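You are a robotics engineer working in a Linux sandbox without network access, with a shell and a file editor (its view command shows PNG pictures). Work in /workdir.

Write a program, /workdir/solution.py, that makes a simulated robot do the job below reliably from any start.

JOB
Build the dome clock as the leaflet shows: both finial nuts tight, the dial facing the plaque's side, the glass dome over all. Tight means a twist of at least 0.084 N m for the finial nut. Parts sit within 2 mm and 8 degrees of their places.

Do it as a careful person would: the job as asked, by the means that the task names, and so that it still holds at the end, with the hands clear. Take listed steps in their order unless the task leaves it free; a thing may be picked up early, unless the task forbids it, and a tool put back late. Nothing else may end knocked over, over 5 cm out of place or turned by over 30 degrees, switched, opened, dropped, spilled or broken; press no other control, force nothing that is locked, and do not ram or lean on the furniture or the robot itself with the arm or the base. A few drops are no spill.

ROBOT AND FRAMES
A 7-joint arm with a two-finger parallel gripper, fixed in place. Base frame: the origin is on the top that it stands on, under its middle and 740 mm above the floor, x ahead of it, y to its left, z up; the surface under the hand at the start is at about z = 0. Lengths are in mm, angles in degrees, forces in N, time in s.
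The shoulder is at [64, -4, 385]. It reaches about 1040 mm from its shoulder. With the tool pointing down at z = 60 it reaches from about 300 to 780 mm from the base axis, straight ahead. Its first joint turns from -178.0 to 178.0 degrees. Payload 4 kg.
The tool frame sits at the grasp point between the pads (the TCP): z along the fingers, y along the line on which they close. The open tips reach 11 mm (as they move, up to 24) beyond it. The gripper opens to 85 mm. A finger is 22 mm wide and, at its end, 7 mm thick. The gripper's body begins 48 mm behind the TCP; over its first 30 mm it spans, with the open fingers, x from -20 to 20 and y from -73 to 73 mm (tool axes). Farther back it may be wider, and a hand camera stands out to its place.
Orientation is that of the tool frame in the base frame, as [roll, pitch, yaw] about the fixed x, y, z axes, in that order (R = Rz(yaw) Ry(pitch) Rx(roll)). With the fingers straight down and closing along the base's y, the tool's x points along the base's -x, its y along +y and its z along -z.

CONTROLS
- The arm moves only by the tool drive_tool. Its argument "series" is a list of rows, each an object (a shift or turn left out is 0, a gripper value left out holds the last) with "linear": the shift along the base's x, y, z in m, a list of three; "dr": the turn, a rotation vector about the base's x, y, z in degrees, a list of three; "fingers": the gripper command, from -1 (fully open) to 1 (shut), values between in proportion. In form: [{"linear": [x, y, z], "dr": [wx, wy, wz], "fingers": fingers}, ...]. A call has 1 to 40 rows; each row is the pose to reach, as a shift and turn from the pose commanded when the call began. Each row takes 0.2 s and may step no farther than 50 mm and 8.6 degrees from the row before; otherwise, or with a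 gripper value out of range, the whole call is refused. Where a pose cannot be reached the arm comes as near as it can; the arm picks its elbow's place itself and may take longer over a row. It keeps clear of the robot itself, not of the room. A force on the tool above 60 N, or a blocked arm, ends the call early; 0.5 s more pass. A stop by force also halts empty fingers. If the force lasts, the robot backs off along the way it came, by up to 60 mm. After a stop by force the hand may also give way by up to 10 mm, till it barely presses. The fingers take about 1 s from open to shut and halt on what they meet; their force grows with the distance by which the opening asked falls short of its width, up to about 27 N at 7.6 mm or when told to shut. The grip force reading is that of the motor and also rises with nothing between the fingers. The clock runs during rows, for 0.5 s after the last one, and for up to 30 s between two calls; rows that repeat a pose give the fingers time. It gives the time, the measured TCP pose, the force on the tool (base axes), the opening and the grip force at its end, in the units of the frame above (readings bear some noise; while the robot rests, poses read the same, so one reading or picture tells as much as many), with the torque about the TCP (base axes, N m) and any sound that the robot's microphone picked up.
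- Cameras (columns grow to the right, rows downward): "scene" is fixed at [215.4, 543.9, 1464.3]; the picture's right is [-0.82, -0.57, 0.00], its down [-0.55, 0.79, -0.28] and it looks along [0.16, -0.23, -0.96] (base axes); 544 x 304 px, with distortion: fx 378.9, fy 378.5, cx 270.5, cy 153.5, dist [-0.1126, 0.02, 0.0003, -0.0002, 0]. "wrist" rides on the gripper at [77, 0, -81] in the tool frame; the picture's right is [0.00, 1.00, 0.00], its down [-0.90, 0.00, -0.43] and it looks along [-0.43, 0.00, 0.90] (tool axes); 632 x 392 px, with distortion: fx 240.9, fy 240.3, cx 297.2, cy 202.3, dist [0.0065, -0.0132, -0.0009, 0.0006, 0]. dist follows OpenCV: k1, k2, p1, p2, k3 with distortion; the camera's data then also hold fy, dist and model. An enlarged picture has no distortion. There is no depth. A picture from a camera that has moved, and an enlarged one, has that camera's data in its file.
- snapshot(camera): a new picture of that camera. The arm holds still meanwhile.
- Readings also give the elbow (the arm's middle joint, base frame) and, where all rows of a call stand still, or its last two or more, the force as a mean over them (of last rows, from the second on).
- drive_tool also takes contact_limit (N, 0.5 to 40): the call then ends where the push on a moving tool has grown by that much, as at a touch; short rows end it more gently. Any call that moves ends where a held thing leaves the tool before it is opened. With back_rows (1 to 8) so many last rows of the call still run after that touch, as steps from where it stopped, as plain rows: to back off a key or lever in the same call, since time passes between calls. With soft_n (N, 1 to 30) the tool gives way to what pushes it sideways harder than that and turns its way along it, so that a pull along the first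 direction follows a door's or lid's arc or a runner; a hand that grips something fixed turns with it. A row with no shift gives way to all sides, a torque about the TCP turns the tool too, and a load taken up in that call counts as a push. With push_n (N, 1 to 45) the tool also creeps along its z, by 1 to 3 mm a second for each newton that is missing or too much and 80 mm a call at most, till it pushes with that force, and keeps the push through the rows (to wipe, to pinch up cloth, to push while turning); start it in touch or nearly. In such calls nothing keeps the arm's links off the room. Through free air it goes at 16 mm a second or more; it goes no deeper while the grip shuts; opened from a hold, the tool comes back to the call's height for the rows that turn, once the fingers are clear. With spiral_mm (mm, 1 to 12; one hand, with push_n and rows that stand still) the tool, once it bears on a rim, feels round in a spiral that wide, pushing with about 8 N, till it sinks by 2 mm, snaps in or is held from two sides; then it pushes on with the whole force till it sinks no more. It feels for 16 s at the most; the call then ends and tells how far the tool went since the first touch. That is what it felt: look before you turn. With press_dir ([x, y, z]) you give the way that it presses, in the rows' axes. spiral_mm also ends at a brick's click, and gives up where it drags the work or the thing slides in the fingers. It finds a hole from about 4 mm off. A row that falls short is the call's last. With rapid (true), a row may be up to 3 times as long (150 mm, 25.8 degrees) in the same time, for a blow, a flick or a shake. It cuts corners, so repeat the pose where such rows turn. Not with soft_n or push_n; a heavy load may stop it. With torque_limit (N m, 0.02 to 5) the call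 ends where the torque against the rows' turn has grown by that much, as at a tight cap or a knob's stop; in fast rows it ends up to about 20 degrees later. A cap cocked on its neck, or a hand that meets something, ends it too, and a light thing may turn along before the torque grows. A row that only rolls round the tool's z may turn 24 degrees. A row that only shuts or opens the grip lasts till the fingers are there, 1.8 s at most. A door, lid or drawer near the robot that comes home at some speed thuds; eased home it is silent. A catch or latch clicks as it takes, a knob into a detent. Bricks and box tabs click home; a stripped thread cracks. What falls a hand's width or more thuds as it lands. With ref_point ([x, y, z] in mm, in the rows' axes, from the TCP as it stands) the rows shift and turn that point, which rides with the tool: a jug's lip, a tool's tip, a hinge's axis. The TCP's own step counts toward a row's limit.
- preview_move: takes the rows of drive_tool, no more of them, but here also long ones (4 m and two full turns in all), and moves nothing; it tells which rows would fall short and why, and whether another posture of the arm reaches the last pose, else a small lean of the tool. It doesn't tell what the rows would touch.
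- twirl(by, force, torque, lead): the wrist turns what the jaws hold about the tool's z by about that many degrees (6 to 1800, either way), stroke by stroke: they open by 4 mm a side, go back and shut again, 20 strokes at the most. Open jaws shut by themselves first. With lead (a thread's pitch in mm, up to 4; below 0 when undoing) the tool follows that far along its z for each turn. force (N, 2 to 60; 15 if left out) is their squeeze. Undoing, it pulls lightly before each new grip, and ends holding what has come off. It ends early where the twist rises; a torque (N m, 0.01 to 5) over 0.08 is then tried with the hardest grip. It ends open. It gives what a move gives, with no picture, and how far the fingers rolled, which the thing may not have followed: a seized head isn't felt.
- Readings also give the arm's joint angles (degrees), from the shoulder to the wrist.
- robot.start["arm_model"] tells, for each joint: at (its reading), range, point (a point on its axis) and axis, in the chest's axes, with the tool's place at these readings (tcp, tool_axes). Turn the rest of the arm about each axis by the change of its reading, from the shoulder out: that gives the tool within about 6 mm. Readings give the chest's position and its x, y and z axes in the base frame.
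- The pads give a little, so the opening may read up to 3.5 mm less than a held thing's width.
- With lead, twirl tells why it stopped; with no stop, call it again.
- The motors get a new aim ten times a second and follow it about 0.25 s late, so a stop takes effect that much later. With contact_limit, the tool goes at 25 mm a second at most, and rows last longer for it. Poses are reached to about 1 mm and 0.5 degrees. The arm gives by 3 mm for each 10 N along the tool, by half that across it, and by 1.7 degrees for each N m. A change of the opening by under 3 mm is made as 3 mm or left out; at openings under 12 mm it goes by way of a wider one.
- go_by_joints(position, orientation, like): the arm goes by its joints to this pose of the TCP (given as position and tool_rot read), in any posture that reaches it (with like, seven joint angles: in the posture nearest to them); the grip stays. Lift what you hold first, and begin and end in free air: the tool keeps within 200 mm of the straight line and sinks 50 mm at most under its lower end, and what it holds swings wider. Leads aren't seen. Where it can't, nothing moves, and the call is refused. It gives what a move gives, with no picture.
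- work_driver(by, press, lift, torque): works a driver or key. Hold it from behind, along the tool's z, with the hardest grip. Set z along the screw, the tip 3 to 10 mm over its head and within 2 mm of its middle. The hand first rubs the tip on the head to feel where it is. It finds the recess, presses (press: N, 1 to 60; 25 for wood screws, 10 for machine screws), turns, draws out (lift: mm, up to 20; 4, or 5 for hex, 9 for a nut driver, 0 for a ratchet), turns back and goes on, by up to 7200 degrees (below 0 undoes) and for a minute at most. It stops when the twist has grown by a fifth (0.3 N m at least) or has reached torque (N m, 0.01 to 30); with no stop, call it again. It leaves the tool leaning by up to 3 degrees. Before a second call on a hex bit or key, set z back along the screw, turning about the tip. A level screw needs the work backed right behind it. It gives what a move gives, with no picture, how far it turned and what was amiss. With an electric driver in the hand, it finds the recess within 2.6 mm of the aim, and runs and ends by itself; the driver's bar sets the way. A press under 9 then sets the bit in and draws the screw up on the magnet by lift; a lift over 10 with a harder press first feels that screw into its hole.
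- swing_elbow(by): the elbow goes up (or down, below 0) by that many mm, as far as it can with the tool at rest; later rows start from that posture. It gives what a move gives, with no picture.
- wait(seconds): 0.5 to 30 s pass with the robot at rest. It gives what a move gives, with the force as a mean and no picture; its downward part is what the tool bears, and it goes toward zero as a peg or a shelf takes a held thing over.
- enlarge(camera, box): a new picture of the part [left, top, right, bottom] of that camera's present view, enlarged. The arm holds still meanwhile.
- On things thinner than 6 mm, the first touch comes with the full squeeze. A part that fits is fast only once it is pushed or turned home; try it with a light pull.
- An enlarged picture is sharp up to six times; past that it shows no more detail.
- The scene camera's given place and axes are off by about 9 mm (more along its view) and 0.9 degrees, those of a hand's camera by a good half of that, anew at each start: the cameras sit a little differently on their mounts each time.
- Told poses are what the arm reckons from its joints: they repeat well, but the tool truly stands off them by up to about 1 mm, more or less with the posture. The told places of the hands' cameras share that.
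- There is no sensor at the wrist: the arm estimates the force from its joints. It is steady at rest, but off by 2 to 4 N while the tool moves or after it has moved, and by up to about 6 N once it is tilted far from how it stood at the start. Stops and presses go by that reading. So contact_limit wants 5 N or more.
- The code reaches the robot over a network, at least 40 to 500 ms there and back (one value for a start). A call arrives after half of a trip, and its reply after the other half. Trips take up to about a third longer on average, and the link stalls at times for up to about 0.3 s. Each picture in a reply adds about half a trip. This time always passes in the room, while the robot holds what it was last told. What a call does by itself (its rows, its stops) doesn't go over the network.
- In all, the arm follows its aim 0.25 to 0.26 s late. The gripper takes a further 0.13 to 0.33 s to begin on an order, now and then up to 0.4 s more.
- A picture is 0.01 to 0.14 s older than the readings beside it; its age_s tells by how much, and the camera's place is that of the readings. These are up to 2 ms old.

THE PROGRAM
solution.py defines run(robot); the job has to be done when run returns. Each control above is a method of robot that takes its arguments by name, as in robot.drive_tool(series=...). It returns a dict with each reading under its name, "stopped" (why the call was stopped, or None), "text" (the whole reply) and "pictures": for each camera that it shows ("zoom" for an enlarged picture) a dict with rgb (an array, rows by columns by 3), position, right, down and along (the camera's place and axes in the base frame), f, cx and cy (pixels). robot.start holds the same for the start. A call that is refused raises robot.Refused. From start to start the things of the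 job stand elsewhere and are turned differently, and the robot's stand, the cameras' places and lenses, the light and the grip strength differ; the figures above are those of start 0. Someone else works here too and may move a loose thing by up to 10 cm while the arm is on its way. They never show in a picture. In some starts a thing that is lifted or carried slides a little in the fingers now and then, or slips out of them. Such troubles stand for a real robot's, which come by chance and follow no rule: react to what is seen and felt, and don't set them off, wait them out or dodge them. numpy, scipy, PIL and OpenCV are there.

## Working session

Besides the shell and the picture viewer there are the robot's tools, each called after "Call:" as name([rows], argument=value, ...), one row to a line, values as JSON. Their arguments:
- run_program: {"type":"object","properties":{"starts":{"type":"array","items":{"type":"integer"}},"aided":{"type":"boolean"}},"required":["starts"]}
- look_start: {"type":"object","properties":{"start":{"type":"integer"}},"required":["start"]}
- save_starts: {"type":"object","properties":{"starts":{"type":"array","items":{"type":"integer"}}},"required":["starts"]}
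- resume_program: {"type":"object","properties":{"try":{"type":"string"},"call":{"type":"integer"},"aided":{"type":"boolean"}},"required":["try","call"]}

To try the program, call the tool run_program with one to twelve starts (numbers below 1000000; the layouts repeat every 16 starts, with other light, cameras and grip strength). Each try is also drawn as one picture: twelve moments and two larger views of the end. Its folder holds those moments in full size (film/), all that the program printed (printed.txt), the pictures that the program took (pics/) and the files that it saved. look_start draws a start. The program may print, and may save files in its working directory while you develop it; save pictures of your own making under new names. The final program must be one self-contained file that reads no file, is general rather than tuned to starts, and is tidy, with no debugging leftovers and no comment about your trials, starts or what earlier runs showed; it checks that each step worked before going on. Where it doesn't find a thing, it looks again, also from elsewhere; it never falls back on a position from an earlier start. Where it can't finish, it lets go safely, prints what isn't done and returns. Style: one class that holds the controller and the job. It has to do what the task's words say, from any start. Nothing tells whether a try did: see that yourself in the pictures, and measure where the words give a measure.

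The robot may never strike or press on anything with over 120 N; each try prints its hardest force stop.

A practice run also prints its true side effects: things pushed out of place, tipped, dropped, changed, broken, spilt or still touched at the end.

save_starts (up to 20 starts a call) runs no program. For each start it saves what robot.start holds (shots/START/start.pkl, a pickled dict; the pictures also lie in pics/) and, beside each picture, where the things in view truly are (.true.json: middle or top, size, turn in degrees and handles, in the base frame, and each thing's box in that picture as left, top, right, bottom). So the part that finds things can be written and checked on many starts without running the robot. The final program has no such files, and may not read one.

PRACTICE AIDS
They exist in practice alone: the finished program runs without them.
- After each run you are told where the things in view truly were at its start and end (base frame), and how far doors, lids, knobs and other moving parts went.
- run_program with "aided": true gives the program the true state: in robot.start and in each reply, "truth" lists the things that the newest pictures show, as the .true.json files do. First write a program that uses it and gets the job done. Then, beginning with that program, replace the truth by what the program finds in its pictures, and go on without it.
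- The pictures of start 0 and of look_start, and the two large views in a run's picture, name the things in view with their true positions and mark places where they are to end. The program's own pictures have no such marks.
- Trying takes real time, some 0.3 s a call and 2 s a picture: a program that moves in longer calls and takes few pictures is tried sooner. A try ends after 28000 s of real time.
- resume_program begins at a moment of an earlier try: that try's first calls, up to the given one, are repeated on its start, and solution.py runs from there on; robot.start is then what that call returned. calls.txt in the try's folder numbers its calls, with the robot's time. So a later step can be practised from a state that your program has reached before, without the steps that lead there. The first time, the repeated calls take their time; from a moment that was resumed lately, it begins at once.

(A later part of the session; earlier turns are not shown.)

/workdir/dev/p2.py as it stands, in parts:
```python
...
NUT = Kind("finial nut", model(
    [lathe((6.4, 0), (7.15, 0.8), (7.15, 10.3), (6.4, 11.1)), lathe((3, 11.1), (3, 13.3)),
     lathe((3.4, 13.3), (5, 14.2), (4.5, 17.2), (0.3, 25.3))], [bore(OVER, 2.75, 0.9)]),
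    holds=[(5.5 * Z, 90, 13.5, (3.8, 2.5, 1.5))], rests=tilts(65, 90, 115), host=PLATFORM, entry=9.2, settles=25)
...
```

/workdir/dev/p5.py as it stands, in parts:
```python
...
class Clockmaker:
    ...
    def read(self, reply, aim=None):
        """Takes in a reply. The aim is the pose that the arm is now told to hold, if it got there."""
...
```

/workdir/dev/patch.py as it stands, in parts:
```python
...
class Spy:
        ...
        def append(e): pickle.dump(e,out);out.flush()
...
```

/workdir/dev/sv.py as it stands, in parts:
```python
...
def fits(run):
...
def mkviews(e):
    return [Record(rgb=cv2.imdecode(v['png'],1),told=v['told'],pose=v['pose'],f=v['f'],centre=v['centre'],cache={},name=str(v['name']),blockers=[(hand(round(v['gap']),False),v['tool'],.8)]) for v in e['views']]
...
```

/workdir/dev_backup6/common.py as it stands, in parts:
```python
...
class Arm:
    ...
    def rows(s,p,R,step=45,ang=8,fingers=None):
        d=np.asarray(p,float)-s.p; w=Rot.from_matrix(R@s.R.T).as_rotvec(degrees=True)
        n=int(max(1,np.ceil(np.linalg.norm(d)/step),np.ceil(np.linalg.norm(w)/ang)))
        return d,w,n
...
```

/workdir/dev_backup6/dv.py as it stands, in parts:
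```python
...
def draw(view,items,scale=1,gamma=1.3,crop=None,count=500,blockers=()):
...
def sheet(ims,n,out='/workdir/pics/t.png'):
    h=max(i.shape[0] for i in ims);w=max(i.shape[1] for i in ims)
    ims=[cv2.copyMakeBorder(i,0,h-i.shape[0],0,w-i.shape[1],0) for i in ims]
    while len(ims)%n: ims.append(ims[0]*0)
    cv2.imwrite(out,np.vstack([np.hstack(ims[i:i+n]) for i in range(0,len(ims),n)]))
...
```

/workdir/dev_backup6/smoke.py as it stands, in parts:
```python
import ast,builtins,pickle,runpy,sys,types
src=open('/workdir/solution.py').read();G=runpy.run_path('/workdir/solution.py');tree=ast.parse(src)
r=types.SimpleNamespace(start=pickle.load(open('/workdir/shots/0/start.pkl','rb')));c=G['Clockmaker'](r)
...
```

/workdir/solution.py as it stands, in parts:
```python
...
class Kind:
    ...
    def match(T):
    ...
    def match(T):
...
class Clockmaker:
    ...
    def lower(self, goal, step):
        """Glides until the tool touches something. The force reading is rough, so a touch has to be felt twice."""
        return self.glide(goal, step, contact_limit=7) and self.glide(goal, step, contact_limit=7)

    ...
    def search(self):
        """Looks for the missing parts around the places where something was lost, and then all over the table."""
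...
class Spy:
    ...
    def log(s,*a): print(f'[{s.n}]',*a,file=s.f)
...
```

```bash
cd /workdir && dev/lg 031_start161 996 1340 '==|!!|SETBACK|DETOUR|recogn|NEWPOS|STOP|REFUSED' 170 | uniq -c -f1 | head -60; dev/lg 031_start161 1000 1030 . 170 | tail -20; grep -n "END" runs/031_start161/log.txt | head -20; cat runs/031_start161/printed.txt | tail -20
```

```text
      1 [996] SETBACK
      1 [996] DETOUR 3 1 6
      3 [997] SETBACK
      1 [999] DETOUR 3 2 6
      1 [1000] SETBACK
      1 [1000] DETOUR 3 1 6
      1 [1001] SETBACK
      1 [1001] DETOUR 3 2 6
      1 [1002] SETBACK
      1 [1002] DETOUR 3 1 6
      2 [1003] SETBACK
      1 [1004] DETOUR 3 1 3
      1 [1005] SETBACK
      1 [1005] DETOUR 3 2 3
      1 [1006] SETBACK
      1 [1006] DETOUR 3 1 3
      1 [1007] SETBACK
      1 [1007] DETOUR 3 2 3
      1 [1008] SETBACK
      1 [1008] DETOUR 3 1 3
      3 [1009] SETBACK
      1 [1011] DETOUR 3 2 7
      1 [1012] SETBACK
      1 [1012] DETOUR 3 1 7
      1 [1013] SETBACK
      1 [1013] DETOUR 3 2 7
      1 [1014] SETBACK
      1 [1014] DETOUR 3 1 7
      3 [1015] SETBACK
      1 [1017] DETOUR 3 2 7
      1 [1018] SETBACK
      1 [1018] DETOUR 3 1 7
      1 [1019] SETBACK
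      1 [1019] DETOUR 3 2 7
      1 [1020] SETBACK
      1 [1020] DETOUR 3 1 7
      3 [1021] SETBACK
      1 [1023] DETOUR 3 2 7
      1 [1024] SETBACK
      1 [1024] DETOUR 4 1 7
      1 [1025] SETBACK
      1 [1025] DETOUR 3 2 7
      1 [1026] SETBACK
      1 [1026] DETOUR 4 1 7
      3 [1027] SETBACK
      1 [1029] DETOUR 3 2 7
      1 [1030] SETBACK
      1 [1030] DETOUR 3 1 7
      1 [1031] SETBACK
      1 [1031] DETOUR 3 2 7
      1 [1032] SETBACK
      1 [1032] DETOUR 3 1 7
      3 [1033] SETBACK
      1 [1035] DETOUR 3 2 5
      1 [1036] SETBACK
      1 [1036] DETOUR 3 1 5
      1 [1037] SETBACK
      1 [1037] DETOUR 3 2 5
      1 [1038] SETBACK
      1 [1038] DETOUR 3 1 5
[1023] DETOUR 3 2 7
[1024] . drive 8 [157 -20 352] [-179 -60 -140] F [-1 -2 -1] g 85 q [60 28 44 125 8 89 -153]
[1024] SETBACK
[1024] DETOUR 4 1 7
[1025] . drive 7 [157 -20 352] [-179 -60 -140] F [-1 -2 -0] g 85 q [60 28 44 125 8 89 -153]
[1025] SETBACK
[1025] DETOUR 3 2 7
[1026] . drive 8 [157 -20 352] [-179 -60 -140] F [-1 -2 -0] g 85 q [60 28 44 125 8 89 -153]
[1026] SETBACK
[1026] DETOUR 4 1 7
[1027] . drive 7 [157 -20 352] [-179 -60 -140] F [-1 -2 -0] g 85 q [60 28 44 125 8 89 -153]
[1027] SETBACK
[1028] . drive 7 [157 -20 352] [-179 -60 -140] F [-1 -2 -0] g 85 q [60 28 44 125 8 89 -153]
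[1028] SETBACK
[1029] . drive 7 [157 -20 352] [-179 -60 -140] F [-1 -2 -0] g 85 q [60 28 44 125 8 89 -153]
[1029] SETBACK
[1029] DETOUR 3 2 7
[1030] . drive 8 [157 -20 352] [-179 -60 -140] F [-1 -2 -0] g 85 q [60 28 44 125 8 89 -153]
[1030] SETBACK
[1030] DETOUR 3 1 7
11853:[4997] END dome clock base [339.0, 341.0, 50.0] 123.0 0
11854:[4997] END guard cup [338.0, 340.0, 27.0] -39.0 0
11855:[4997] END pendulum carrier [339.0, 340.0, 54.0] -56.0 0
11856:[4997] END pendulum ball [343.0, 361.0, 44.0] -149.0 0
11857:[4997] END pendulum ball [334.0, 318.0, 44.0] -159.0 0
11858:[4997] END pendulum ball [360.0, 336.0, 44.0] 149.0 0
11859:[4997] END pendulum ball [317.0, 344.0, 44.0] 44.0 0
11860:[4997] END column plinth [360.0, 308.0, 25.0] -50.0 0
11861:[4997] END fluted column [360.0, 308.0, 58.0] -38.0 0
11862:[4997] END column plinth [317.0, 373.0, 25.0] -14.0 0
11863:[4997] END fluted column [317.0, 373.0, 58.0] -83.0 0
11864:[4997] END clock platform [338.0, 340.0, 92.0] -57.0 0
11865:[4997] END dome clock movement [430.0, 52.0, 30.0] 134.0 68
11866:[4997] END dial crest [279.0, 72.0, 27.0] -135.0 0
11867:[4997] END glass dome [460.0, 179.0, 89.0] -146.0 0
11868:[4997] END finial nut [317.0, 373.0, 102.0] -121.0 0
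A mishap: the fingers missed the finial nut.
A mishap: no finial nut was found.
A mishap: no finial nut was found.
A mishap: no finial nut was found.
A mishap: no finial nut was found.
A mishap: no finial nut was found.
A mishap: no finial nut was found.
A mishap: no finial nut was found.
A mishap: no finial nut was found.
A mishap: no finial nut was found.
A mishap: no finial nut was found.
A mishap: no finial nut was found.
Not fitted: finial nut, movement, crest, glass dome.
MB 262 calls 4997 cpu 1589
```

```bash
cd /workdir && cat dev/dv.py | head -60; grep -n "def sheet" -A14 dev/*.py | head -40
```

```text
import sys,glob,json,os
for f in ('p1','p2','p3'):
    if os.path.exists(f'/workdir/dev/{f}.py'): exec(open(f'/workdir/dev/{f}.py').read())
from scipy.optimize import least_squares
np.set_printoptions(suppress=True,precision=2,linewidth=170)
MOUNT=np.eye(4);MOUNT[:3,3]=[77.25,0,-81.2];MOUNT[:3,:3]=np.column_stack([Y,unit([-.9028,0,-.43]),unit([-.43,0,.9028])])
def load(f,E=np.eye(4)):
    d=json.load(open(f[:-4]+'.json'));T=np.eye(4);T[:3,:3]=Rotation.from_matrix(np.column_stack([d['right'],d['down'],d['along']])).as_matrix();T[:3,3]=d['position']
    return Record(rgb=cv2.imread(f)[:,:,::-1].copy(),told=T,pose=T@E,f=d['f'],centre=np.array([d['cx'],d['cy']]),cache={},blockers=[],weight=1.,d=d,name=os.path.basename(f)[:-4])
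def E6(x): return shift(x[:3])@turn(x[3:6])
def draw(view,items,scale=1,gamma=1.3,crop=None,count=500,blockers=()):
    im=(255*(view.rgb[:,:,::-1]/255.)**(1/gamma)).astype('u1');im=cv2.resize(im,None,fx=scale,fy=scale,interpolation=cv2.INTER_CUBIC);allp=[]
    for shape,T in items:
        p,_,_=outline(shape,T,view,blockers,count)
        px=(project(view,carry(T,p))[0]+.5)*scale-.5;allp+=list(px)
        for u in px: cv2.circle(im,(int(u[0]*16),int(u[1]*16)),10,(255,0,200),-1,cv2.LINE_AA,4)
    if crop and allp:
        c=(np.min(allp,0)+np.max(allp,0))/2;im=cv2.getRectSubPix(im,crop,tuple(map(float,c)))
    cv2.putText(im,getattr(view,'name',''),(3,12),0,.4,(255,255,0),1)
    return im
def sheet(ims,n,out='/workdir/pics/t.png'):
    h=max(i.shape[0] for i in ims);w=max(i.shape[1] for i in ims)
    ims=[cv2.copyMakeBorder(i,0,h-i.shape[0],0,w-i.shape[1],0) for i in ims]
    while len(ims)%n: ims.append(ims[0]*0)
    cv2.imwrite(out,np.vstack([np.hstack(ims[i:i+n]) for i in range(0,len(ims),n)]))
def ba(files,verbose=False):
    V=[load(f) for f in files];sift=cv2.SIFT_create(1200,contrastThreshold=0.01,enable_precise_upscale=True);K=[]
    for v in V:
        k,d=sift.detectAndCompute(cv2.cvtColor(v.rgb,cv2.COLOR_RGB2GRAY),None);K.append((np.array([p.pt for p in k]),d))
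    M=[]
    def setp(x):
        for i,v in enumerate(V):
            v.pose=v.told@E6(x)
            if len(x)>6: e=x[6+6*i:12+6*i];v.pose=shift(e[:3])@placed(turn(e[3:])@v.pose,v.pose[:3,3])
    def epi(i,j,a,b):
        ra,rb=rays(V[i],a),rays(V[j],b);t=V[j].pose[:3,3]-V[i].pose[:3,3]
        n=np.cross(t,ra);n/=np.linalg.norm(n,axis=1,keepdims=True);return np.sum(n*rb,1)/np.linalg.norm(rb,axis=1)*V[j].f
    def gnd(i,a,z=0):
        r=rays(V[i],a);o=V[i].pose[:3,3];return o+r*((z-o[2])/r[:,2:])
    for i in range(len(V)):
        for j in range(i):
            m=cv2.BFMatcher().knnMatch(K[i][1],K[j][1],k=2);m=[a for a,b in m if a.distance<.75*b.distance]
            if len(m)<12: continue
            a=K[i][0][[q.queryIdx for q in m]];b=K[j][0][[q.trainIdx for q in m]]
            ok=np.linalg.norm(gnd(i,a)-gnd(j,b),axis=1)<30
            if ok.sum()<12: continue
            H,inl=cv2.findHomography(a[ok],b[ok],cv2.RANSAC,.7);inl=inl.ravel()>0
            if inl.sum()>=12: M.append((i,j,a[ok][inl][:60],b[ok][inl][:60]))
    def res(x):
        setp(x);r=[(project(V[j],gnd(i,a))[0]-b).ravel()/.4 for i,j,a,b in M]
        return np.concatenate(r+[(x[6:].reshape(-1,6)/[.2,.2,.2,.03,.03,.03]).ravel()*3])
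    r=least_squares(res,np.zeros(6),loss='cauchy',f_scale=3);x1=r.x
    r=least_squares(res,np.r_[r.x,np.zeros(6*len(V))],loss='cauchy',f_scale=2,max_nfev=15)
    if verbose: print(len(M),x1,'\n',r.x[:6],np.median(abs(r.fun))*.4);print(r.x[6:].reshape(-1,6).std(0))
    return r.x[:6]
dev/dv.py:21:def sheet(ims,n,out='/workdir/pics/t.png'):
dev/dv.py-22-    h=max(i.shape[0] for i in ims);w=max(i.shape[1] for i in ims)
dev/dv.py-23-    ims=[cv2.copyMakeBorder(i,0,h-i.shape[0],0,w-i.shape[1],0) for i in ims]
dev/dv.py-24-    while len(ims)%n: ims.append(ims[0]*0)
dev/dv.py-25-    cv2.imwrite(out,np.vstack([np.hstack(ims[i:i+n]) for i in range(0,len(ims),n)]))
dev/dv.py-26-def ba(files,verbose=False):
dev/dv.py-27-    V=[load(f) for f in files];sift=cv2.SIFT_create(1200,contrastThreshold=0.01,enable_precise_upscale=True);K=[]
dev/dv.py-28-    for v in V:
dev/dv.py-29-        k,d=sift.detectAndCompute(cv2.cvtColor(v.rgb,cv2.COLOR_RGB2GRAY),None);K.append((np.array([p.pt for p in k]),d))
dev/dv.py-30-    M=[]
dev/dv.py-31-    def setp(x):
dev/dv.py-32-        for i,v in enumerate(V):
dev/dv.py-33-            v.pose=v.told@E6(x)
dev/dv.py-34-            if len(x)>6: e=x[6+6*i:12+6*i];v.pose=shift(e[:3])@placed(turn(e[3:])@v.pose,v.pose[:3,3])
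dev/dv.py-35-    def epi(i,j,a,b):
```

```bash
cd /workdir && grep -n "^\[99[0-3]\]" runs/031_start161/log.txt | cut -c1-420; cat > dev/t70.py <<'E'
exec(open('/workdir/dev/sv.py').read())
L=fits('031_start161')
ims=[]
for e in L:
    if e['n'] in(118,984) and e['kind']=='finial nut':
        print(e['n'],e['who'],e['pose'].round(2),[ (t['centre'],t['yaw'],t['tilt']) for t in e['truth'] if 'nut' in t['name']])
        for v in mkviews(e):
            ims.append(draw(v,[(NUT.shape,e['pose'])],scale=1,crop=(400,300),count=120))
sheet(ims,3)
E
python3 dev/t70.py
```

```text
1090:[990]  . drive 11  [157.2, -20.6, 352.1] [-179.5, -60.5, -140.3] F [-0.3, -0.6, -1.9] g 21.2 q [60, 29, 44, 125, 8, 89, -153] t 2168.3
1091:[991]  . drive 1  [157.1, -20.4, 352.6] [-179.4, -60.4, -140.4] F [-1.8, -2.2, -1.1] g 85.2 q [60, 28, 44, 125, 8, 89, -153] t 2170.3
1092:[992]  . drive 7  [157.2, -20.5, 352.6] [-179.4, -60.5, -140.4] F [-1.8, -2.2, -1.0] g 85.2 q [60, 28, 44, 125, 8, 89, -153] t 2171.9
1093:[992]   SETBACK
1094:[993]  . drive 7  [157.2, -20.5, 352.6] [-179.4, -60.5, -140.4] F [-1.7, -2.3, -0.9] g 85.2 q [60, 28, 44, 125, 8, 89, -153] t 2173.0
1095:[993]   SETBACK
1096:[993]   DETOUR 3 2 6
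118 recognise [[ -0.43  -0.59   0.68 139.55]
 [  0.41   0.55   0.73 -37.5 ]
 [ -0.8    0.6    0.     6.8 ]
 [  0.     0.     0.     1.  ]] [([442.0, 166.0, 7.0], 138.0, 90)]
984 refit [[ -0.44  -0.58   0.68 139.95]
 [  0.4    0.55   0.73 -36.34]
 [ -0.8    0.59  -0.01   7.12]
 [  0.     0.     0.     1.  ]] [([317.0, 373.0, 102.0], -121.0, 0)]
```

View /workdir/pics/t.png

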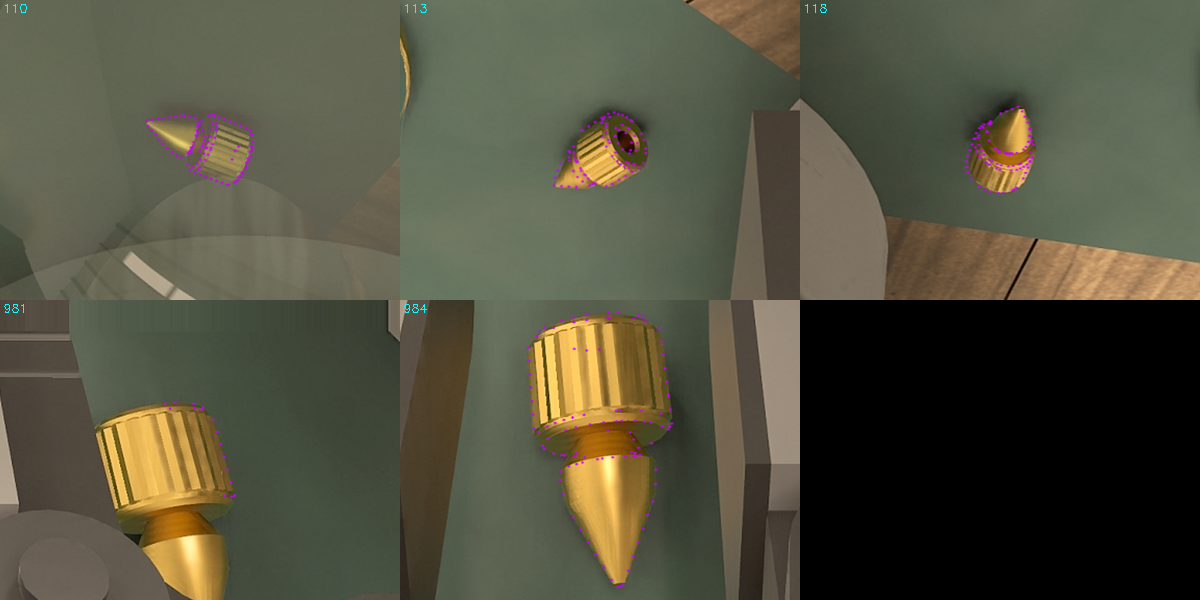

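```bash
cd /workdir && for s in 160 162 163 164 165 166 167 168 169 170 173; do echo "--- $s"; grep -E "TROUBLE in assemble|TROUBLE in take" runs/031_start$s/log.txt | cut -c1-150; done
```

```text
--- 160
[1184] !! TROUBLE in assemble the finial nut slipped out of the fingers
[1326] !! TROUBLE in assemble a move was stopped: the held thing left the tool; the commanded pose is now the measured one
--- 162
[910] !! TROUBLE in assemble the finial nut slipped out of the fingers
[1299] !! TROUBLE in assemble the crest does not go on
--- 163
[1198] !! TROUBLE in assemble the crest does not go on
--- 164
[266] !! TROUBLE in assemble the pendulum carrier slipped out of the fingers
[656] !! TROUBLE in assemble the pendulum ball slipped out of the fingers
[846] !! TROUBLE in assemble the pendulum ball slipped out of the fingers
[1052] !! TROUBLE in assemble the column plinth slipped out of the fingers
--- 165
[257] !! TROUBLE in assemble the guard cup slipped out of the fingers
[466] !! TROUBLE in assemble the pendulum ball slipped out of the fingers
[1377] !! TROUBLE in assemble the finial nut slipped out of the fingers
--- 166
[1066] !! TROUBLE in assemble the finial nut slipped out of the fingers
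--- 167
[887] !! TROUBLE in assemble the finial nut slipped out of the fingers
--- 168
[873] !! TROUBLE in assemble the finial nut slipped out of the fingers
[917] !! TROUBLE in assemble the finial nut slipped out of the fingers
--- 169
[245] !! TROUBLE in assemble the pendulum carrier slipped out of the fingers
[478] !! TROUBLE in assemble there is no clear way for the arm
[695] !! TROUBLE in assemble the pendulum ball is no longer where it was
[738] !! TROUBLE in assemble the pendulum ball slipped out of the fingers
[1387] !! TROUBLE in assemble a move was stopped: stopped in row 7: the held thing left the tool; the commanded pose is now the measured one
--- 170
--- 173
```

```bash
cd /workdir && for p in "160 1168 1184" "162 895 910" "166 1050 1066" "167 872 887" "168 860 873" "168 903 917" "165 1362 1377"; do set -- $p; echo "--- $1"; dev/lg 031_start$1 $2 $3 '== pick|fit|STOP|== insert|== set_down|NEWPOS' 200; dev/lg 031_start$1 $(($3-3)) $3 '  \. ' 170; done
```

```text
--- 160
[1178] fit refit finial nut [1175 1178] d [ 0.07 -0.48 -0.04] w [-0.01 0.01 -0. ] share 0.63 len 75
[1183] fit settle finial nut [1183] d [0. 0.43 0.14] w [-0.03 -0.57 -0. ] share 0.69 len 64
[1183] == insert finial nut cpu 174
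[1184] . go_by 0 [425 309 103] [-179 -0 73] F [-0 -1 1] g 0 q [39 46 -1 100 0 33 34] STOP the held thing left the tool
[1181] . drive 1 [335 440 26] [179 -0 60] F [-0 -1 1] g 13 q [57 58 -1 91 2 31 1]
[1182] . drive 8 [335 441 48] [179 -0 60] F [-0 -1 -0] g 13 q [57 56 -1 91 2 33 0]
[1184] . go_by 0 [425 309 103] [-179 -0 73] F [-0 -1 1] g 0 q [39 46 -1 100 0 33 34] STOP the held thing left the tool
--- 162
[895] == pick finial nut [148.58 456.87 10.06] tilt 107 c126 pitch-90 hold[-9. 0. 21.99] gap22 lean-17/0 cpu 144
[906] fit refit finial nut [903 906] d [0.05 0.72 0.22] w [0.37 0.16 0. ] share 0.54 len 75
[910] . drive 8 [134 462 44] [179 17 159] F [-2 -0 -0] g 0 q [82 57 -15 96 45 43 31] STOP row 5: the held thing left the tool
[907] . drive 4 L7} [134 462 43] [179 17 159] F [-3 -0 0] g 22 q [82 58 -15 96 45 43 31]
[908] . drive 8 L7} [134 462 28] [179 17 159] F [-3 -0 0] g 22 q [82 59 -14 96 46 41 30]
[909] . drive 1 [134 463 29] [179 17 159] F [-3 -1 3] g 12 q [82 59 -14 96 46 41 30]
[910] . drive 8 [134 462 44] [179 17 159] F [-2 -0 -0] g 0 q [82 57 -15 96 45 43 31] STOP row 5: the held thing left the tool
--- 166
[1051] == pick finial nut [361.96 334.29 0.03] tilt 0 c7 pitch0 hold[-0. 0. 26.19] gap22 lean-0/0 cpu 158
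[1060] fit refit finial nut [1057 1060] d [ 0.43 -0 -0.26] w [-0.01 -0. -0. ] share 0.64 len 76
[1065] fit settle finial nut [1065] d [-0.17 0 0.17] w [ 0.03 -0.82 0. ] share 0.71 len 65
[1065] == insert finial nut cpu 158
[1066] . go_by 0 [530 110 143] [180 -0 78] F [1 -1 1] g 0 q [12 42 -1 98 1 39 65] STOP the held thing left the tool
[1063] . drive 1 [362 333 25] [-179 -0 104] F [0 0 2] g 14 q [47 54 -1 105 3 20 55]
[1064] . drive 8 [362 333 48] [-179 -0 104] F [0 0 -0] g 14 q [46 52 -2 106 3 23 55]
[1066] . go_by 0 [530 110 143] [180 -0 78] F [1 -1 1] g 0 q [12 42 -1 98 1 39 65] STOP the held thing left the tool
--- 167
[881] fit refit finial nut [878 881] d [ 0.63 0.22 -0.08] w [0.03 0.01 0. ] share 0.57 len 76
[886] fit settle finial nut [886] d [ 0.01 0.36 -0. ] w [-0. 0 -0.04] share 0.69 len 60
[886] == set_down cpu 156
[887] . drive 9 [529 46 111] [179 -0 131] F [-0 -1 -0] g 0 q [4 45 -3 101 3 34 124] STOP row 3: the held thing left the tool
[884] . drive 1 [529 47 30] [179 -0 131] F [0 -1 1] g 13 q [4 55 -1 101 2 24 125]
[885] . drive 8 [529 47 52] [179 -0 131] F [0 -0 -0] g 12 q [4 52 -2 101 2 27 125]
[887] . drive 9 [529 46 111] [179 -0 131] F [-0 -1 -0] g 0 q [4 45 -3 101 3 34 124] STOP row 3: the held thing left the tool
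--- 168
[867] fit refit finial nut [864 867] d [0.21 0 0.56] w [-0.22 -0.75 0. ] share 0.49 len 65
[872] fit settle finial nut [872] d [0.05 0.76 0.06] w [ 0.01 -0.15 0.05] share 0.68 len 61
[872] == set_down cpu 184
[873] . go_by 0 [340 222 41] [175 -7 126] F [0 1 0] g 0 q [36 49 6 128 86 -12 8] STOP the held thing left the tool
[870] . drive 1 [331 161 26] [179 5 128] F [1 1 1] g 14 q [51 53 21 132 70 -12 20]
[871] . drive 8 [332 162 49] [179 5 128] F [2 0 -1] g 14 q [39 47 4 132 79 2 14]
[873] . go_by 0 [340 222 41] [175 -7 126] F [0 1 0] g 0 q [36 49 6 128 86 -12 8] STOP the held thing left the tool
--- 168
[911] fit refit finial nut [908 911] d [-0.11 0.73 0. ] w [0.96 0.18 0. ] share 0.48 len 68
[916] fit settle finial nut [916] d [-0.02 0.97 1 ] w [-0. 3.56 0.02] share 0.53 len 42
[916] == set_down cpu 189
[917] . drive 5 [326 226 100] [179 16 141] F [0 0 0] g 0 q [48 41 -9 127 61 26 27] STOP row 5: the held thing left the tool
[914] . drive 1 [327 226 29] [179 16 141] F [2 0 2] g 12 q [59 53 6 126 80 12 6]
[915] . drive 8 [326 226 50] [179 16 141] F [2 2 -1] g 11 q [56 49 1 127 73 17 14]
[917] . drive 5 [326 226 100] [179 16 141] F [0 0 0] g 0 q [48 41 -9 127 61 26 27] STOP row 5: the held thing left the tool
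--- 165
[1370] fit refit finial nut [1367 1370] d [-0.54 0.26 -0.19] w [ 0.01 0. -0. ] share 0.60 len 73
[1375] fit settle finial nut [1375] d [0.11 0.27 0.21] w [ 0. 0.31 -0. ] share 0.68 len 62
[1375] == insert finial nut cpu 202
[1377] . go_by 0 [426 209 120] [179 0 43] F [-1 1 -1] g 0 q [30 40 1 111 0 28 13] STOP the held thing left the tool
[1374] . drive 8 [331 378 48] [179 0 -30] F [-2 1 -0] g 14 q [55 52 1 102 -2 26 -83]
[1376] . go_by 0 [395 291 89] [179 0 9] F [-1 1 -0] g 14 q [41 46 0 107 0 27 -31]
[1377] . go_by 0 [426 209 120] [179 0 43] F [-1 1 -1] g 0 q [30 40 1 111 0 28 13] STOP the held thing left the tool
```

```bash
cd /workdir && cat > dev/t71.py <<'E'
import glob,re,collections
picks=collections.Counter();sl=collections.Counter();rows=[]
for f in sorted(glob.glob('runs/0[23]*/log.txt')):
    run=f.split('/')[1]
    if 'x_drop' in open(f.replace('log.txt','solution.py')).read() or 'injected' in open(f).read().lower(): inj='*'
    else: inj=''
    cur=None;n=0;g=[]
    for l in open(f):
        m=re.match(r'\[(\d+)\] == pick ([a-z ]+) \[.*tilt (\d+) c\d+ (pitch\S+) hold\[(.*)\] gap(\S+) (\S+)',l)
        if m: cur=m;n+=1;k=(m[2],'up' if int(m[3])<5 else 'lying');picks[k]+=1;g=[];continue
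        m=re.search(r'  \. (\w+) .* g ([\d.]+) q',l)
        if m and cur:
            g.append((m[1],float(m[2])))
            if 'held thing left' in l:
                sl[k]+=1;rows.append((run+inj,n,cur[2],cur[3],cur[4],cur[5],cur[7],g[-5:]));cur=None
for k in sorted(picks): print(k,picks[k],sl[k])
for r in rows:
    if 'nut' in r[2]: print(*r)
print([(r[0][4:],r[1]) for r in rows])
E
python3 dev/t71.py | cut -c1-1800
```

```text
('column plinth', 'lying') 2 0
('column plinth', 'up') 79 3
('crest', 'lying') 28 2
('crest', 'up') 41 1
('finial nut', 'lying') 103 10
('finial nut', 'up') 90 5
('fluted column', 'lying') 6 0
('fluted column', 'up') 95 1
('glass dome', 'up') 45 2
('guard cup', 'lying') 11 0
('guard cup', 'up') 47 3
('movement', 'lying') 46 0
('movement', 'up') 52 3
('pendulum ball', 'lying') 94 6
('pendulum ball', 'up') 317 9
('pendulum carrier', 'lying') 32 4
('pendulum carrier', 'up') 40 3
('platform', 'lying') 5 0
('platform', 'up') 54 3
026_start100 23 finial nut 89 pitch30 -4.25  0.   25.45 lean59/-0 [('drive', 14.0), ('drive', 14.0), ('go_by', 14.0), ('go_by', 14.0), ('go_by', 0.0)]
026_start101 20 finial nut 90 pitch-90 -9.    0.   22.99 lean-0/15 [('drive', 13.2), ('drive', 13.2), ('go_by', 13.2), ('go_by', 13.2), ('go_by', 0.0)]
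026_start97 18 finial nut 0 pitch0 -0.    0.   26.19 lean0/0 [('drive', 23.2), ('drive', 23.2), ('drive', 13.9), ('drive', 13.9), ('drive', 0.0)]
026_start98 21 finial nut 0 pitch0 -0.    0.   26.19 lean-0/0 [('drive', 13.2), ('drive', 13.2), ('go_by', 13.2), ('go_by', 16.5), ('go_by', 0.0)]
027_start119 18 finial nut 89 pitch-85 -12.48   0.    21.17 lean-4/0 [('drive', 22.0), ('drive', 22.0), ('drive', 14.0), ('drive', 14.0), ('go_by', 0.0)]
027_start127 20 finial nut 89 pitch-90 -9.    0.   21.99 lean1/0 [('drive', 21.5), ('drive', 21.5), ('drive', 21.5), ('drive', 12.6), ('drive', 0.0)]
029_start118 5 finial nut 89 pitch-85 -12.48   0.    21.17 lean-4/0 [('drive', 22.4), ('drive', 22.4), ('drive', 14.0), ('drive', 14.0), ('drive', 0.0)]
030_start149 28 finial nut 90 pitch-90 -9.    0.   22.99 lean0/0 [('drive', 19.2), ('drive', 19.2), ('drive', 19.2), ('drive', 11.9), ('drive', 0.0)]
031_start160 22 finial nut 0 pitch0 -0.    0.   26.19 lean0/0 [('drive', 22.4), ('drive', 22.4), ('drive', 13.6), ('drive', 13.6), ('go_by', 0.0)]
031_start162 17 finial nut 107 pitch-90 -9.    0.   21.99 lean-17/0 [('drive', 22.8), ('drive', 22.8), ('drive', 22.8), ('drive', 12.9), ('drive', 0.0)]
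031_start165 24 finial nut 0 pitch0 -0.    0.   26.19 lean0/0 [('drive', 22.6), ('drive', 14.0), ('drive', 14.0), ('go_by', 14.0), ('go_by', 0.0)]
031_start166 19 finial nut 0 pitch0 -0.    0.   26.19 lean-0/0 [('drive', 22.8), ('drive', 22.8), ('drive', 14.0), ('drive', 14.0), ('go_by', 0.0)]
031_start167 16 finial nut 90 pitch-90 -9.    0.   22.99 lean0/0 [('drive', 22.6), ('drive', 22.6), ('drive', 13.3), ('drive', 12.9), ('drive', 0.0)]
031_start168 16 finial nut 90 pitch-85 -12.48   0.    21.17 lean-5/0 [('drive', 22.4), ('drive', 22.4), ('drive', 14.0), ('drive', 14.0), ('go_by', 0.0)]
031_start168 17 finial nut 108 pitch-90 -9.    0.   21.99 lean-18/0 [('drive', 22.8), ('drive', 22.8), ('drive', 12.9), ('drive', 11.9), ('drive', 0.0)]
[('start100', 4), ('start100', 23), ('start100', 27), ('start100', 28), ('start100', 33), ('start101', 20), ('start110', 2), ('start110', 7), ('start110', 10), ('start110', 11), ('start97', 11), ('start97', 18), ('start98', 21), ('start112', 10), ('start115', 12), ('start115', 17), ('start118', 11), ('start118', 16), ('start119', 18), ('start127', 1), ('start127', 20), ('start130', 8), ('start132', 5), ('start132', 15), ('start135', 11), ('start135', 19), ('start137', 16), ('start141', 9), ('start141', 17), ('start118', 5), ('start146', 14), ('start146', 15), ('start149', 16), ('start149', 28), ('start158', 2), ('start158', 5), ('start158', 15), ('start158', 40), ('start160', 22), ('start160', 25), ('start162', 17), ('start164', 2), ('start164', 10), ('start164', 13), ('start164', 16), ('start165', 2), ('start165', 7), ('start165', 24), ('start166', 19), ('start167', 16), ('start168', 16), ('start168', 17), ('start169', 2), ('start169', 12), ('start169', 27)]
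```

```bash
cd /workdir && cat > dev/t72.py <<'E'
import glob,re,collections
import numpy as np
T=collections.defaultdict(list)
for f in sorted(glob.glob('runs/02[2-9]*/log.txt')+glob.glob('runs/03*/log.txt')):
    run=f.split('/')[1]
    cur=None
    for l in open(f):
        m=re.match(r'\[(\d+)\] == pick ([a-z ]+) \[.*tilt (\d+) c(\d+) pitch(\S+) hold\[(.*)\] gap(\S+) lean(\S+)/(\S+)',l)
        if m:
            cur=None
            if 'nut' in m[2] and int(m[3])>5:
                h=[float(x) for x in m[6].split()];p=np.radians(180+float(m[5]))
                pt=np.array([h[0]+5.5*np.sin(p),h[2]+5.5*np.cos(p)])
                cur=dict(run=run,n=m[1],tilt=m[3],pitch=m[5],lean=m[8],roll=m[9],g=[],slip=0,cost=m[4],after=None);T[(round(pt[0]*2)/2,round(24.49-pt[1],1),m[5])].append(cur)
            continue
        m=re.search(r'  \. (\w+) .* g ([\d.]+) q',l)
        if m and cur:
            if float(m[2])<16: cur['g'].append(float(m[2]))
            if 'held thing left' in l: cur['slip']=1;cur=None
        m=re.search(r'recognise .* tilt (\d+)',l)
        if m and cur: cur['after']=m[1];cur=None
for k in sorted(T): print(k,len(T[k]),'slips',sum(c['slip'] for c in T[k]),[(c['g'][0] if c['g'] else None,c['tilt'],c['lean'],c['after'] if not c['slip'] else 'SLIP') for c in T[k]][:12])
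E
python3 dev/t72.py | sed "s/'//g; s/np.float64//g" | cut -c1-330
```

```text
(-10.5, (-2.7), 60) 1 slips 0 [(9.2, 90, 60, None)]
(-9.5, (7.8), 40) 1 slips 0 [(None, 89, 40, 89)]
(-8.0, (1.0), 60) 1 slips 0 [(9.3, 90, 60, 89)]
(-7.5, (1.5), 85) 1 slips 0 [(None, 90, 0, 110)]
(-7.0, (1.5), 35) 1 slips 0 [(14.1, 89, 54, 0)]
(-7.0, (1.7), 30) 1 slips 0 [(None, 89, 59, 0)]
(-7.0, (2.5), -80) 7 slips 0 [(14.0, 90, -10, 0), (13.9, 90, -10, 0), (14.0, 89, -9, 0), (14.0, 90, -10, 0), (14.0, 90, -10, 0), (14.0, 89, -9, 0), (14.0, 89, -9, 0)]
(-7.0, (2.5), -85) 1 slips 0 [(13.6, 89, -4, 0)]
(-7.0, (2.5), 100) 1 slips 0 [(None, 167, 67, None)]
(-7.0, (2.5), 25) 1 slips 0 [(14.1, 89, 64, 0)]
(-7.0, (2.5), 30) 2 slips 0 [(14.0, 89, 59, 0), (14.0, 90, 60, 0)]
(-7.0, (2.5), 35) 2 slips 0 [(14.0, 90, 55, 0), (14.0, 89, 54, 0)]
(-7.0, (2.7), 30) 1 slips 0 [(14.5, 89, 59, 0)]
(-7.0, (3.6), -135) 1 slips 0 [(14.0, 90, 45, 90)]
(-7.0, (3.8), -135) 2 slips 0 [(14.0, 89, 46, 89), (14.0, 90, 45, 89)]
(-7.0, (3.8), -85) 23 slips 3 [(None, 89, -4, 0), (None, 90, -5, 0), (14.0, 89, -4, 0), (14.0, 89, -4, 0), (14.0, 90, -5, 0), (13.9, 89, -4, 0), (13.9, 90, -5, 0), (14.0, 90, -5, 0), (14.0, 89, -4, 0), (14.0, 90, -5, 0), (14.0, 90, -5, 0), (14.0, 89, -4, SLIP)]
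(-7.0, (3.8), -90) 6 slips 0 [(14.0, 88, 2, 0), (14.0, 90, 0, 0), (14.1, 89, 1, 0), (14.0, 89, 1, 0), (14.0, 89, 1, 0), (14.0, 89, 1, 0)]
(-7.0, (3.8), 20) 1 slips 0 [(None, 88, 68, 89)]
(-7.0, (3.8), 25) 10 slips 0 [(None, 90, 65, 90), (None, 89, 64, 90), (None, 90, 65, 89), (14.1, 90, 65, 0), (14.1, 89, 64, 0), (13.9, 90, 65, 0), (14.0, 90, 65, 0), (14.0, 90, 65, 0), (13.9, 89, 64, 0), (14.0, 90, 65, 0)]
(-7.0, (3.8), 30) 9 slips 1 [(14.0, 89, 59, SLIP), (14.0, 90, 60, 0), (13.9, 90, 60, 0), (14.1, 89, 59, 0), (13.9, 89, 59, 0), (14.1, 90, 60, 0), (13.9, 89, 59, 0), (14.1, 90, 60, 0), (14.0, 89, 59, 0)]
(-3.5, (1.5), -90) 5 slips 3 [(13.2, 90, -0, SLIP), (11.9, 90, 0, SLIP), (13.3, 89, 1, 0), (13.3, 90, 0, SLIP), (13.3, 89, 1, 0)]
(-3.5, (1.5), 55) 2 slips 0 [(14.0, 89, 34, 0), (14.0, 89, 34, 0)]
(-3.5, (2.5), -80) 1 slips 0 [(14.1, 89, -9, 0)]
(-3.5, (2.5), -85) 1 slips 0 [(13.7, 89, -4, 0)]
(-3.5, (2.5), -90) 8 slips 3 [(13.7, 89, 1, 0), (12.6, 89, 1, SLIP), (13.7, 107, -17, 0), (14.1, 108, -18, 0), (12.9, 107, -17, SLIP), (13.6, 90, -0, 0), (13.6, 89, 1, 0), (12.9, 108, -18, SLIP)]
(-3.5, (2.5), 25) 2 slips 0 [(None, 90, 65, 89), (None, 89, 64, 89)]
(-3.5, (2.5), 30) 2 slips 0 [(None, 89, 59, 88), (13.9, 89, 59, 0)]
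(0.0, (3.8), 135) 1 slips 0 [(None, 159, 24, None)]
(0.0, (3.8), 80) 1 slips 0 [(14.1, 90, 10, 107)]
(0.0, (3.8), 85) 3 slips 0 [(14.0, 89, 4, 90), (14.0, 90, 5, 90), (14.1, 89, 4, 108)]
(0.0, (3.8), 95) 1 slips 0 [(14.0, 90, -5, 90)]
(3.5, (3.8), 105) 1 slips 0 [(14.0, 90, -15, 107)]
(7.0, (3.7), 110) 1 slips 0 [(13.6, 110, -1, 90)]
```

```bash
cd /workdir && dev/lg 031_start162 1215 1262 . 175 | grep -v "go_by" | head -70
```

```text
[1219] . drive 3 [305 367 162] [-179 -0 -76] F [-3 -0 -2] g 44 q [57 36 1 106 0 37 -132]
[1220] fit settle movement [1220] d [0.04 0.22 0.12] w [0.03 0.22 0. ] share 0.54 len 142
[1221] fit refit base [1221] d [-0.75 0.24 -0.11] w [ 0.01 -0. -0.12] share 0.78 len 626
[1221] fit refit platform [1220] d [-0.08 -0.27 -0.04] w [ 0.01 0. -0.07] share 0.63 len 122
[1222] . drive 5 [304 367 157] [-179 -0 -76] F [-2 -0 -2] g 44 q [58 37 1 107 0 36 -132]
[1223] fit settle movement [1223] d [0.61 0.27 0.15] w [ 0.01 0.37 -0.01] share 0.57 len 150
[1224] fit refit base [1224] d [ 0.01 -0.33 0.04] w [ 0.01 -0. -0 ] share 0.80 len 638
[1224] fit refit platform [1223] d [-0.06 0.01 0.02] w [0. 0. 0.] share 0.57 len 110
[1225] . drive 3 [304 366 155] [-179 0 -76] F [-3 -0 -2] g 44 q [57 37 1 107 -1 35 -132]
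[1226] . drive 11 L6} [304 367 149] [-179 0 -76] F [-2 0 -3] g 44 q [57 38 1 107 -1 34 -132]
[1227] . drive 6 L7} [304 367 146] [-179 0 -76] F [-3 -0 -3] g 44 q [57 38 1 107 -1 34 -132]
[1228] NEWPOS dome clock movement [305. 370. 117.] tilt 0 nearest old 160 tool [305. 367. 147.]
[1228] . drive 1 [305 367 146] [-179 0 -76] F [-3 -0 -1] g 53 q [57 38 1 107 -1 34 -132]
[1229] . drive 8 [305 366 172] [-179 0 -76] F [-3 -1 -1] g 53 q [57 35 1 106 -1 38 -132]
[1230] fit refit base [1230] d [ 0.14 0.15 -0.18] w [ 0.01 -0.01 -0.06] share 0.77 len 607
[1231] fit refit movement [1231] d [-0.26 0.52 -0.29] w [0.79 0.45 0.26] share 0.67 len 196
[1231] SEATED movement True [-0.05 0.14 -0.25] [0.79 0.45 0.26]
[1231] == assemble crest cpu 168
[1231] == pick crest [344.19 141.33 20.17] tilt 0 c14 pitch0 hold[-0. 0. 30.38] gap13 lean-0/-0 cpu 168
[1232] . drive 3 [304 366 186] [-179 0 -76] F [-2 -0 -1] g 53 q [57 34 1 106 -1 40 -132]
[1233] . drive 1 [304 366 186] [-179 0 -76] F [-2 -0 -1] g 13 q [57 34 1 106 -1 40 -132]
[1237] . drive 5 [344 141 75] [-180 0 91] F [-3 -0 -0] g 13 q [26 42 -1 132 4 6 61]
[1238] . drive 3 [344 141 90] [179 0 91] F [-2 -0 -2] g 13 q [26 39 -1 131 4 9 61]
[1239] . drive 4 [389 142 90] [-180 0 91] F [-2 -1 -1] g 13 q [22 41 -2 124 5 16 63]
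[1241] . drive 4 [344 141 90] [179 0 91] F [-2 -1 -0] g 13 q [25 39 -1 131 5 9 60]
[1242] . drive 3 [344 141 75] [-180 0 91] F [-3 -1 -0] g 13 q [26 42 -1 132 5 6 60]
[1243] fit refit crest [1240 1243] d [0.15 0.38 0.56] w [-0. -0.01 -0.08] share 0.68 len 86
[1244] . drive 4 L7} [345 141 66] [-180 0 91] F [-3 -1 -1] g 13 q [26 44 0 131 5 5 60]
[1245] . drive 8 L7} [344 141 51] [-180 0 91] F [-2 -0 -1] g 13 q [26 46 0 131 5 2 60]
[1246] . drive 1 [344 141 51] [-180 0 91] F [-2 -0 -1] g 3 q [26 46 0 131 5 2 60]
[1247] . drive 8 [344 141 73] [179 0 91] F [-2 -2 -1] g 3 q [26 42 -1 131 5 6 60]
[1248] fit settle crest [1248] d [0.22 0.38 0.14] w [-0.02 -0.39 0.07] share 0.74 len 18
[1248] == insert crest cpu 168
[1251] . drive 3 [305 367 186] [179 0 -166] F [-3 -0 -1] g 3 q [55 34 -2 105 1 40 136]
[1252] fit settle crest [1252] d [0.23 0.14 0.15] w [ 0.01 -0.45 0.03] share 0.62 len 16
[1253] fit refit base [1253] d [0.21 0.31 0.02] w [-0.01 -0.01 0.61] share 0.77 len 903
[1253] fit refit movement [1252] d [0.14 0.14 0.09] w [-0. 0. -0.15] share 0.68 len 107
[1254] . drive 5 [305 367 181] [179 -0 -166] F [-3 -0 -1] g 3 q [54 35 -2 105 1 40 137]
[1255] fit settle crest [1255] d [-0.02 -0.03 -0.02] w [ 0.02 0.03 -0.01] share 0.50 len 12
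[1256] fit refit base [1256] d [ 0.19 -0.07 -0.03] w [-0.01 -0.01 -0.02] share 0.79 len 932
[1256] fit refit movement [1255] d [-0.04 -0.02 0.04] w [ 0. -0. -0.06] share 0.68 len 102
[1257] . drive 4 [305 367 179] [179 -0 -166] F [-3 -1 -1] g 3 q [54 35 -2 105 1 40 137]
[1258] . drive 11 L6} [306 367 175] [179 -0 -166] F [-0 -0 1] g 3 q [55 35 -2 105 1 39 137]
[1259] . drive 6 [305 367 184] [179 -0 -166] F [-3 0 -1] g 3 q [54 34 -2 105 1 41 137]
[1260] fit settle crest [1260] d [ 0.13 -0.24 0.12] w [ 0. -0.39 -0.05] share 0.48 len 11
[1261] fit refit base [1261] d [-0.03 -0. -0.04] w [-0. 0. -0.04] share 0.79 len 884
[1261] fit refit movement [1260] d [ 0.02 -0.06 0.04] w [ 0. 0. -0.02] share 0.70 len 97
[1262] . drive 4 [305 367 181] [179 -0 -166] F [-3 -0 -1] g 3 q [54 35 -2 104 1 41 137]
```

```bash
cd /workdir && dev/lg 031_start162 1299 1420 '==|fit|STOP|SEATED|recog' 175 | head -40; echo; dev/lg 031_start163 1100 1198 '==|fit.*(crest|movement)|STOP|SEATED|recog' 175 | head -40
```

```text
[1299] == recover cpu 170
[1300] == set_down cpu 170
[1322] recognise [1314 1317 1322] crest [ 78.97 432.05 13.88] tilt 0 share 0.52
[1322] == assemble crest cpu 174
[1322] == pick crest [ 78.99 432. 7.12] tilt 0 c15 pitch0 hold[-0. 0. 30.38] gap13 lean-0/0 cpu 174
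[1333] fit refit crest [1330 1333] d [-0.27 -0.29 -0.21] w [0.01 0. 0.08] share 0.58 len 81
[1338] fit settle crest [1338] d [-0.01 0.06 0.04] w [0.03 0.61 0.02] share 0.75 len 17
[1338] == insert crest cpu 175
[1342] fit settle crest [1342] d [0.08 0.24 0.07] w [-0. -0.14 0.03] share 0.81 len 21
[1343] fit refit base [1343] d [-0.16 -0.75 0.07] w [ 0.01 0. -0.04] share 0.81 len 943
[1343] fit refit movement [1342] d [ 0.24 -0.22 0. ] w [0. 0. 0.05] share 0.63 len 77
[1345] fit settle crest [1345] d [-0.24 0 -0.17] w [0. 0.38 0.03] share 0.74 len 16
[1346] fit refit base [1346] d [-0.25 -0.12 0. ] w [ 0. 0. -0.02] share 0.81 len 937
[1346] fit refit movement [1345] d [0.01 0.04 0.01] w [-0. 0. -0.04] share 0.66 len 95
[1352] fit refit base [1352] d [ 0.06 -0.01 -0.05] w [ 0.01 -0.01 0.29] share 0.82 len 943
[1353] fit refit crest [1353] d [-0.03 0.06 -0 ] w [-0.28 -0.19 -0.51] share 0.68 len 42
[1353] SEATED crest True [-0.05 0.09 -0 ] [-0.28 -0.19 -0.51]
[1353] == assemble glass dome cpu 175
[1353] == pick glass dome [326.72 -10.25 0.01] tilt 0 c14 pitch0 hold[ -0. 0. 186.78] gap30 lean-0/-0 cpu 176
[1364] fit refit glass dome [1361 1364] d [ 0 0.97 -0.06] w [-0.08 0.02 -0. ] share 0.58 len 494
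[1369] fit settle glass dome [1369] d [0.59 0.02 0.06] w [0.03 0.08 0.03] share 0.51 len 387
[1369] == insert glass dome cpu 176
[1373] fit settle glass dome [1373] d [ 0.03 -0.66 -0.04] w [ 0.14 -0.01 0.02] share 0.53 len 404
[1374] fit refit base [1374] d [ 1.06 0.21 -0.19] w [-0. -0.01 -0.25] share 0.66 len 779
[1374] fit refit base [1373] d [-0.48 0.05 -0.03] w [-0. 0.01 -0 ] share 0.61 len 743
[1376] fit settle glass dome [1376] d [ 0.35 -0.35 -0.01] w [ 0.03 -0.03 0. ] share 0.51 len 379
[1377] fit refit base [1377] d [-0.06 0.07 -0 ] w [-0. -0.01 0.03] share 0.67 len 776
[1377] fit refit base [1376] d [-0.25 -0.03 -0.02] w [-0. 0.01 -0.05] share 0.58 len 672
[1381] fit settle glass dome [1381] d [ 0.05 -0.09 -0.21] w [ 0.01 -0.04 0.01] share 0.56 len 379
[1382] fit refit base [1382] d [0.32 0.31 0 ] w [0. 0. 0.09] share 0.50 len 552
[1382] fit refit base [1381] d [-0 0.09 0.03] w [ 0. 0. -0.01] share 0.49 len 563
[1384] fit settle glass dome [1384] d [ 0.24 -0.48 -0.03] w [ 0.02 -0.02 0.01] share 0.56 len 372
[1385] fit refit base [1385] d [ 0.32 -0.29 -0.05] w [-0.01 -0.01 0.03] share 0.46 len 512
[1385] fit refit base [1384] d [-0.29 -0.02 0.03] w [-0. 0. 0.01] share 0.46 len 504
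[1391] fit refit base [1391] d [0.23 0.31 0.04] w [0. 0. 0.22] share 0.49 len 535
[1392] fit refit glass dome [1392] d [-0.19 -0.34 0.91] w [-0.02 -0.01 0. ] share 0.54 len 403
[1392] SEATED glass dome True [-0 -0.31 0.91] [-0.02 -0.01 -0. ]
[1392] == recover cpu 177

[1100] SEATED finial nut True [-0.18 -0 0.17] [-0.41 0.06 0. ]
[1100] == assemble movement cpu 164
[1100] == pick movement [293.82 274 0.25] tilt 0 c8 pitch0 hold[-0. 0. 55.14] gap53 lean-0/0 cpu 165
[1110] fit refit movement [1107 1110] d [ 0.57 -0.24 0.13] w [0.02 0. 0.02] share 0.61 len 222
[1115] fit settle movement [1115] d [0.12 0.23 0.46] w [ 0.09 0.05 -0.02] share 0.58 len 155
[1115] == insert movement cpu 165
[1120] fit settle movement [1120] d [ 0.06 -0.26 0.26] w [ 0.04 0.23 -0.01] share 0.53 len 141
[1123] fit settle movement [1123] d [0.19 0.08 0.26] w [ 0.02 0.16 -0. ] share 0.51 len 132
[1131] fit refit movement [1131] d [-0.36 0.51 -0.06] w [1.35 0.08 0 ] share 0.65 len 190
[1131] SEATED movement True [-0.33 -0.14 -0.02] [1.35 0.08 0 ]
[1131] == assemble crest cpu 166
[1131] == pick crest [362.54 -32.78 20.09] tilt 0 c16 pitch0 hold[-0. 0. 30.38] gap13 lean-0/-0 cpu 166
[1142] fit refit crest [1139 1142] d [-0.39 -2.28 0 ] w [-0. -0. -0.13] share 0.47 len 60
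[1147] fit settle crest [1147] d [0.07 0.15 0.04] w [-0.03 -0 0.01] share 0.52 len 12
[1147] == insert crest cpu 167
[1151] fit settle crest [1151] d [-0.07 0.34 -0.02] w [0.01 0.01 0.06] share 0.54 len 13
[1152] fit refit movement [1151] d [0.17 0.05 0.07] w [-0. 0. 0.02] share 0.62 len 81
[1154] fit settle crest [1154] d [-0.04 0.29 0. ] w [ 0.02 -0.06 0.05] share 0.45 len 10
[1155] fit refit movement [1154] d [0.06 0.05 0.11] w [-0. -0. -0.14] share 0.65 len 99
[1159] fit settle crest [1159] d [-0.02 0.26 0.03] w [ 0.02 -0.09 0.04] share 0.55 len 14
[1160] fit refit movement [1159] d [-0.08 -0.21 0.15] w [ 0.01 -0. 0 ] share 0.69 len 89
[1162] fit settle crest [1162] d [-0.06 0 -0.02] w [0.04 0. 0.03] share 0.50 len 11
[1163] fit refit movement [1162] d [ 0.08 -0.02 0.09] w [-0. -0. -0.05] share 0.68 len 103
[1167] fit settle crest [1167] d [0.22 0.24 0.19] w [ 0.05 -0.53 0.06] share 0.50 len 14
[1168] fit refit movement [1167] d [-0.06 0.14 0.09] w [-0. -0. 0.09] share 0.69 len 91
[1170] fit settle crest [1170] d [-0.03 0.18 0.02] w [ 0.04 -0.11 0.05] share 0.41 len 12
[1171] fit refit movement [1170] d [0.09 0.01 0.05] w [-0. -0. -0.07] share 0.69 len 106
[1175] fit settle crest [1175] d [0.02 0.38 0.09] w [ 0.03 -0.28 0.08] share 0.50 len 13
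[1176] fit refit movement [1175] d [ 0.05 -0.12 0.05] w [ 0. -0. -0.09] share 0.70 len 109
[1178] fit settle crest [1178] d [-0.03 0 -0.02] w [0. 0.03 0.03] share 0.49 len 14
[1179] fit refit movement [1178] d [-0. 0.17 0.01] w [-0.01 -0. -0.09] share 0.70 len 110
[1183] fit settle crest [1183] d [ 0.05 -0.03 0.03] w [ 0.01 -0 0.01] share 0.50 len 15
[1184] fit refit movement [1183] d [ 0.05 0.07 -0.03] w [-0. -0. -0.35] share 0.70 len 97
[1186] fit settle crest [1186] d [-0.02 0.04 0.01] w [ 0.04 -0.05 0.02] share 0.51 len 15
[1187] fit refit movement [1186] d [-0.09 0.04 -0.01] w [-0. -0. -0.32] share 0.65 len 102
[1191] fit settle crest [1191] d [-0.14 0.01 -0.09] w [0.04 0 0.02] share 0.45 len 12
[1192] fit refit movement [1191] d [0.09 0 0.02] w [0. 0. 0.27] share 0.71 len 94
[1194] fit settle crest [1194] d [-0.08 0.12 -0.05] w [0.03 0.08 0.04] share 0.46 len 13
[1195] fit refit movement [1194] d [-0.06 -0.12 0. ] w [-0. -0. -0.33] share 0.65 len 104
[1197] . drive 11 L10} [506 150 176] [180 -2 45] F [1 0 1] g 3 q [16 37 -3 102 1 39 27] STOP row 11: touch
```

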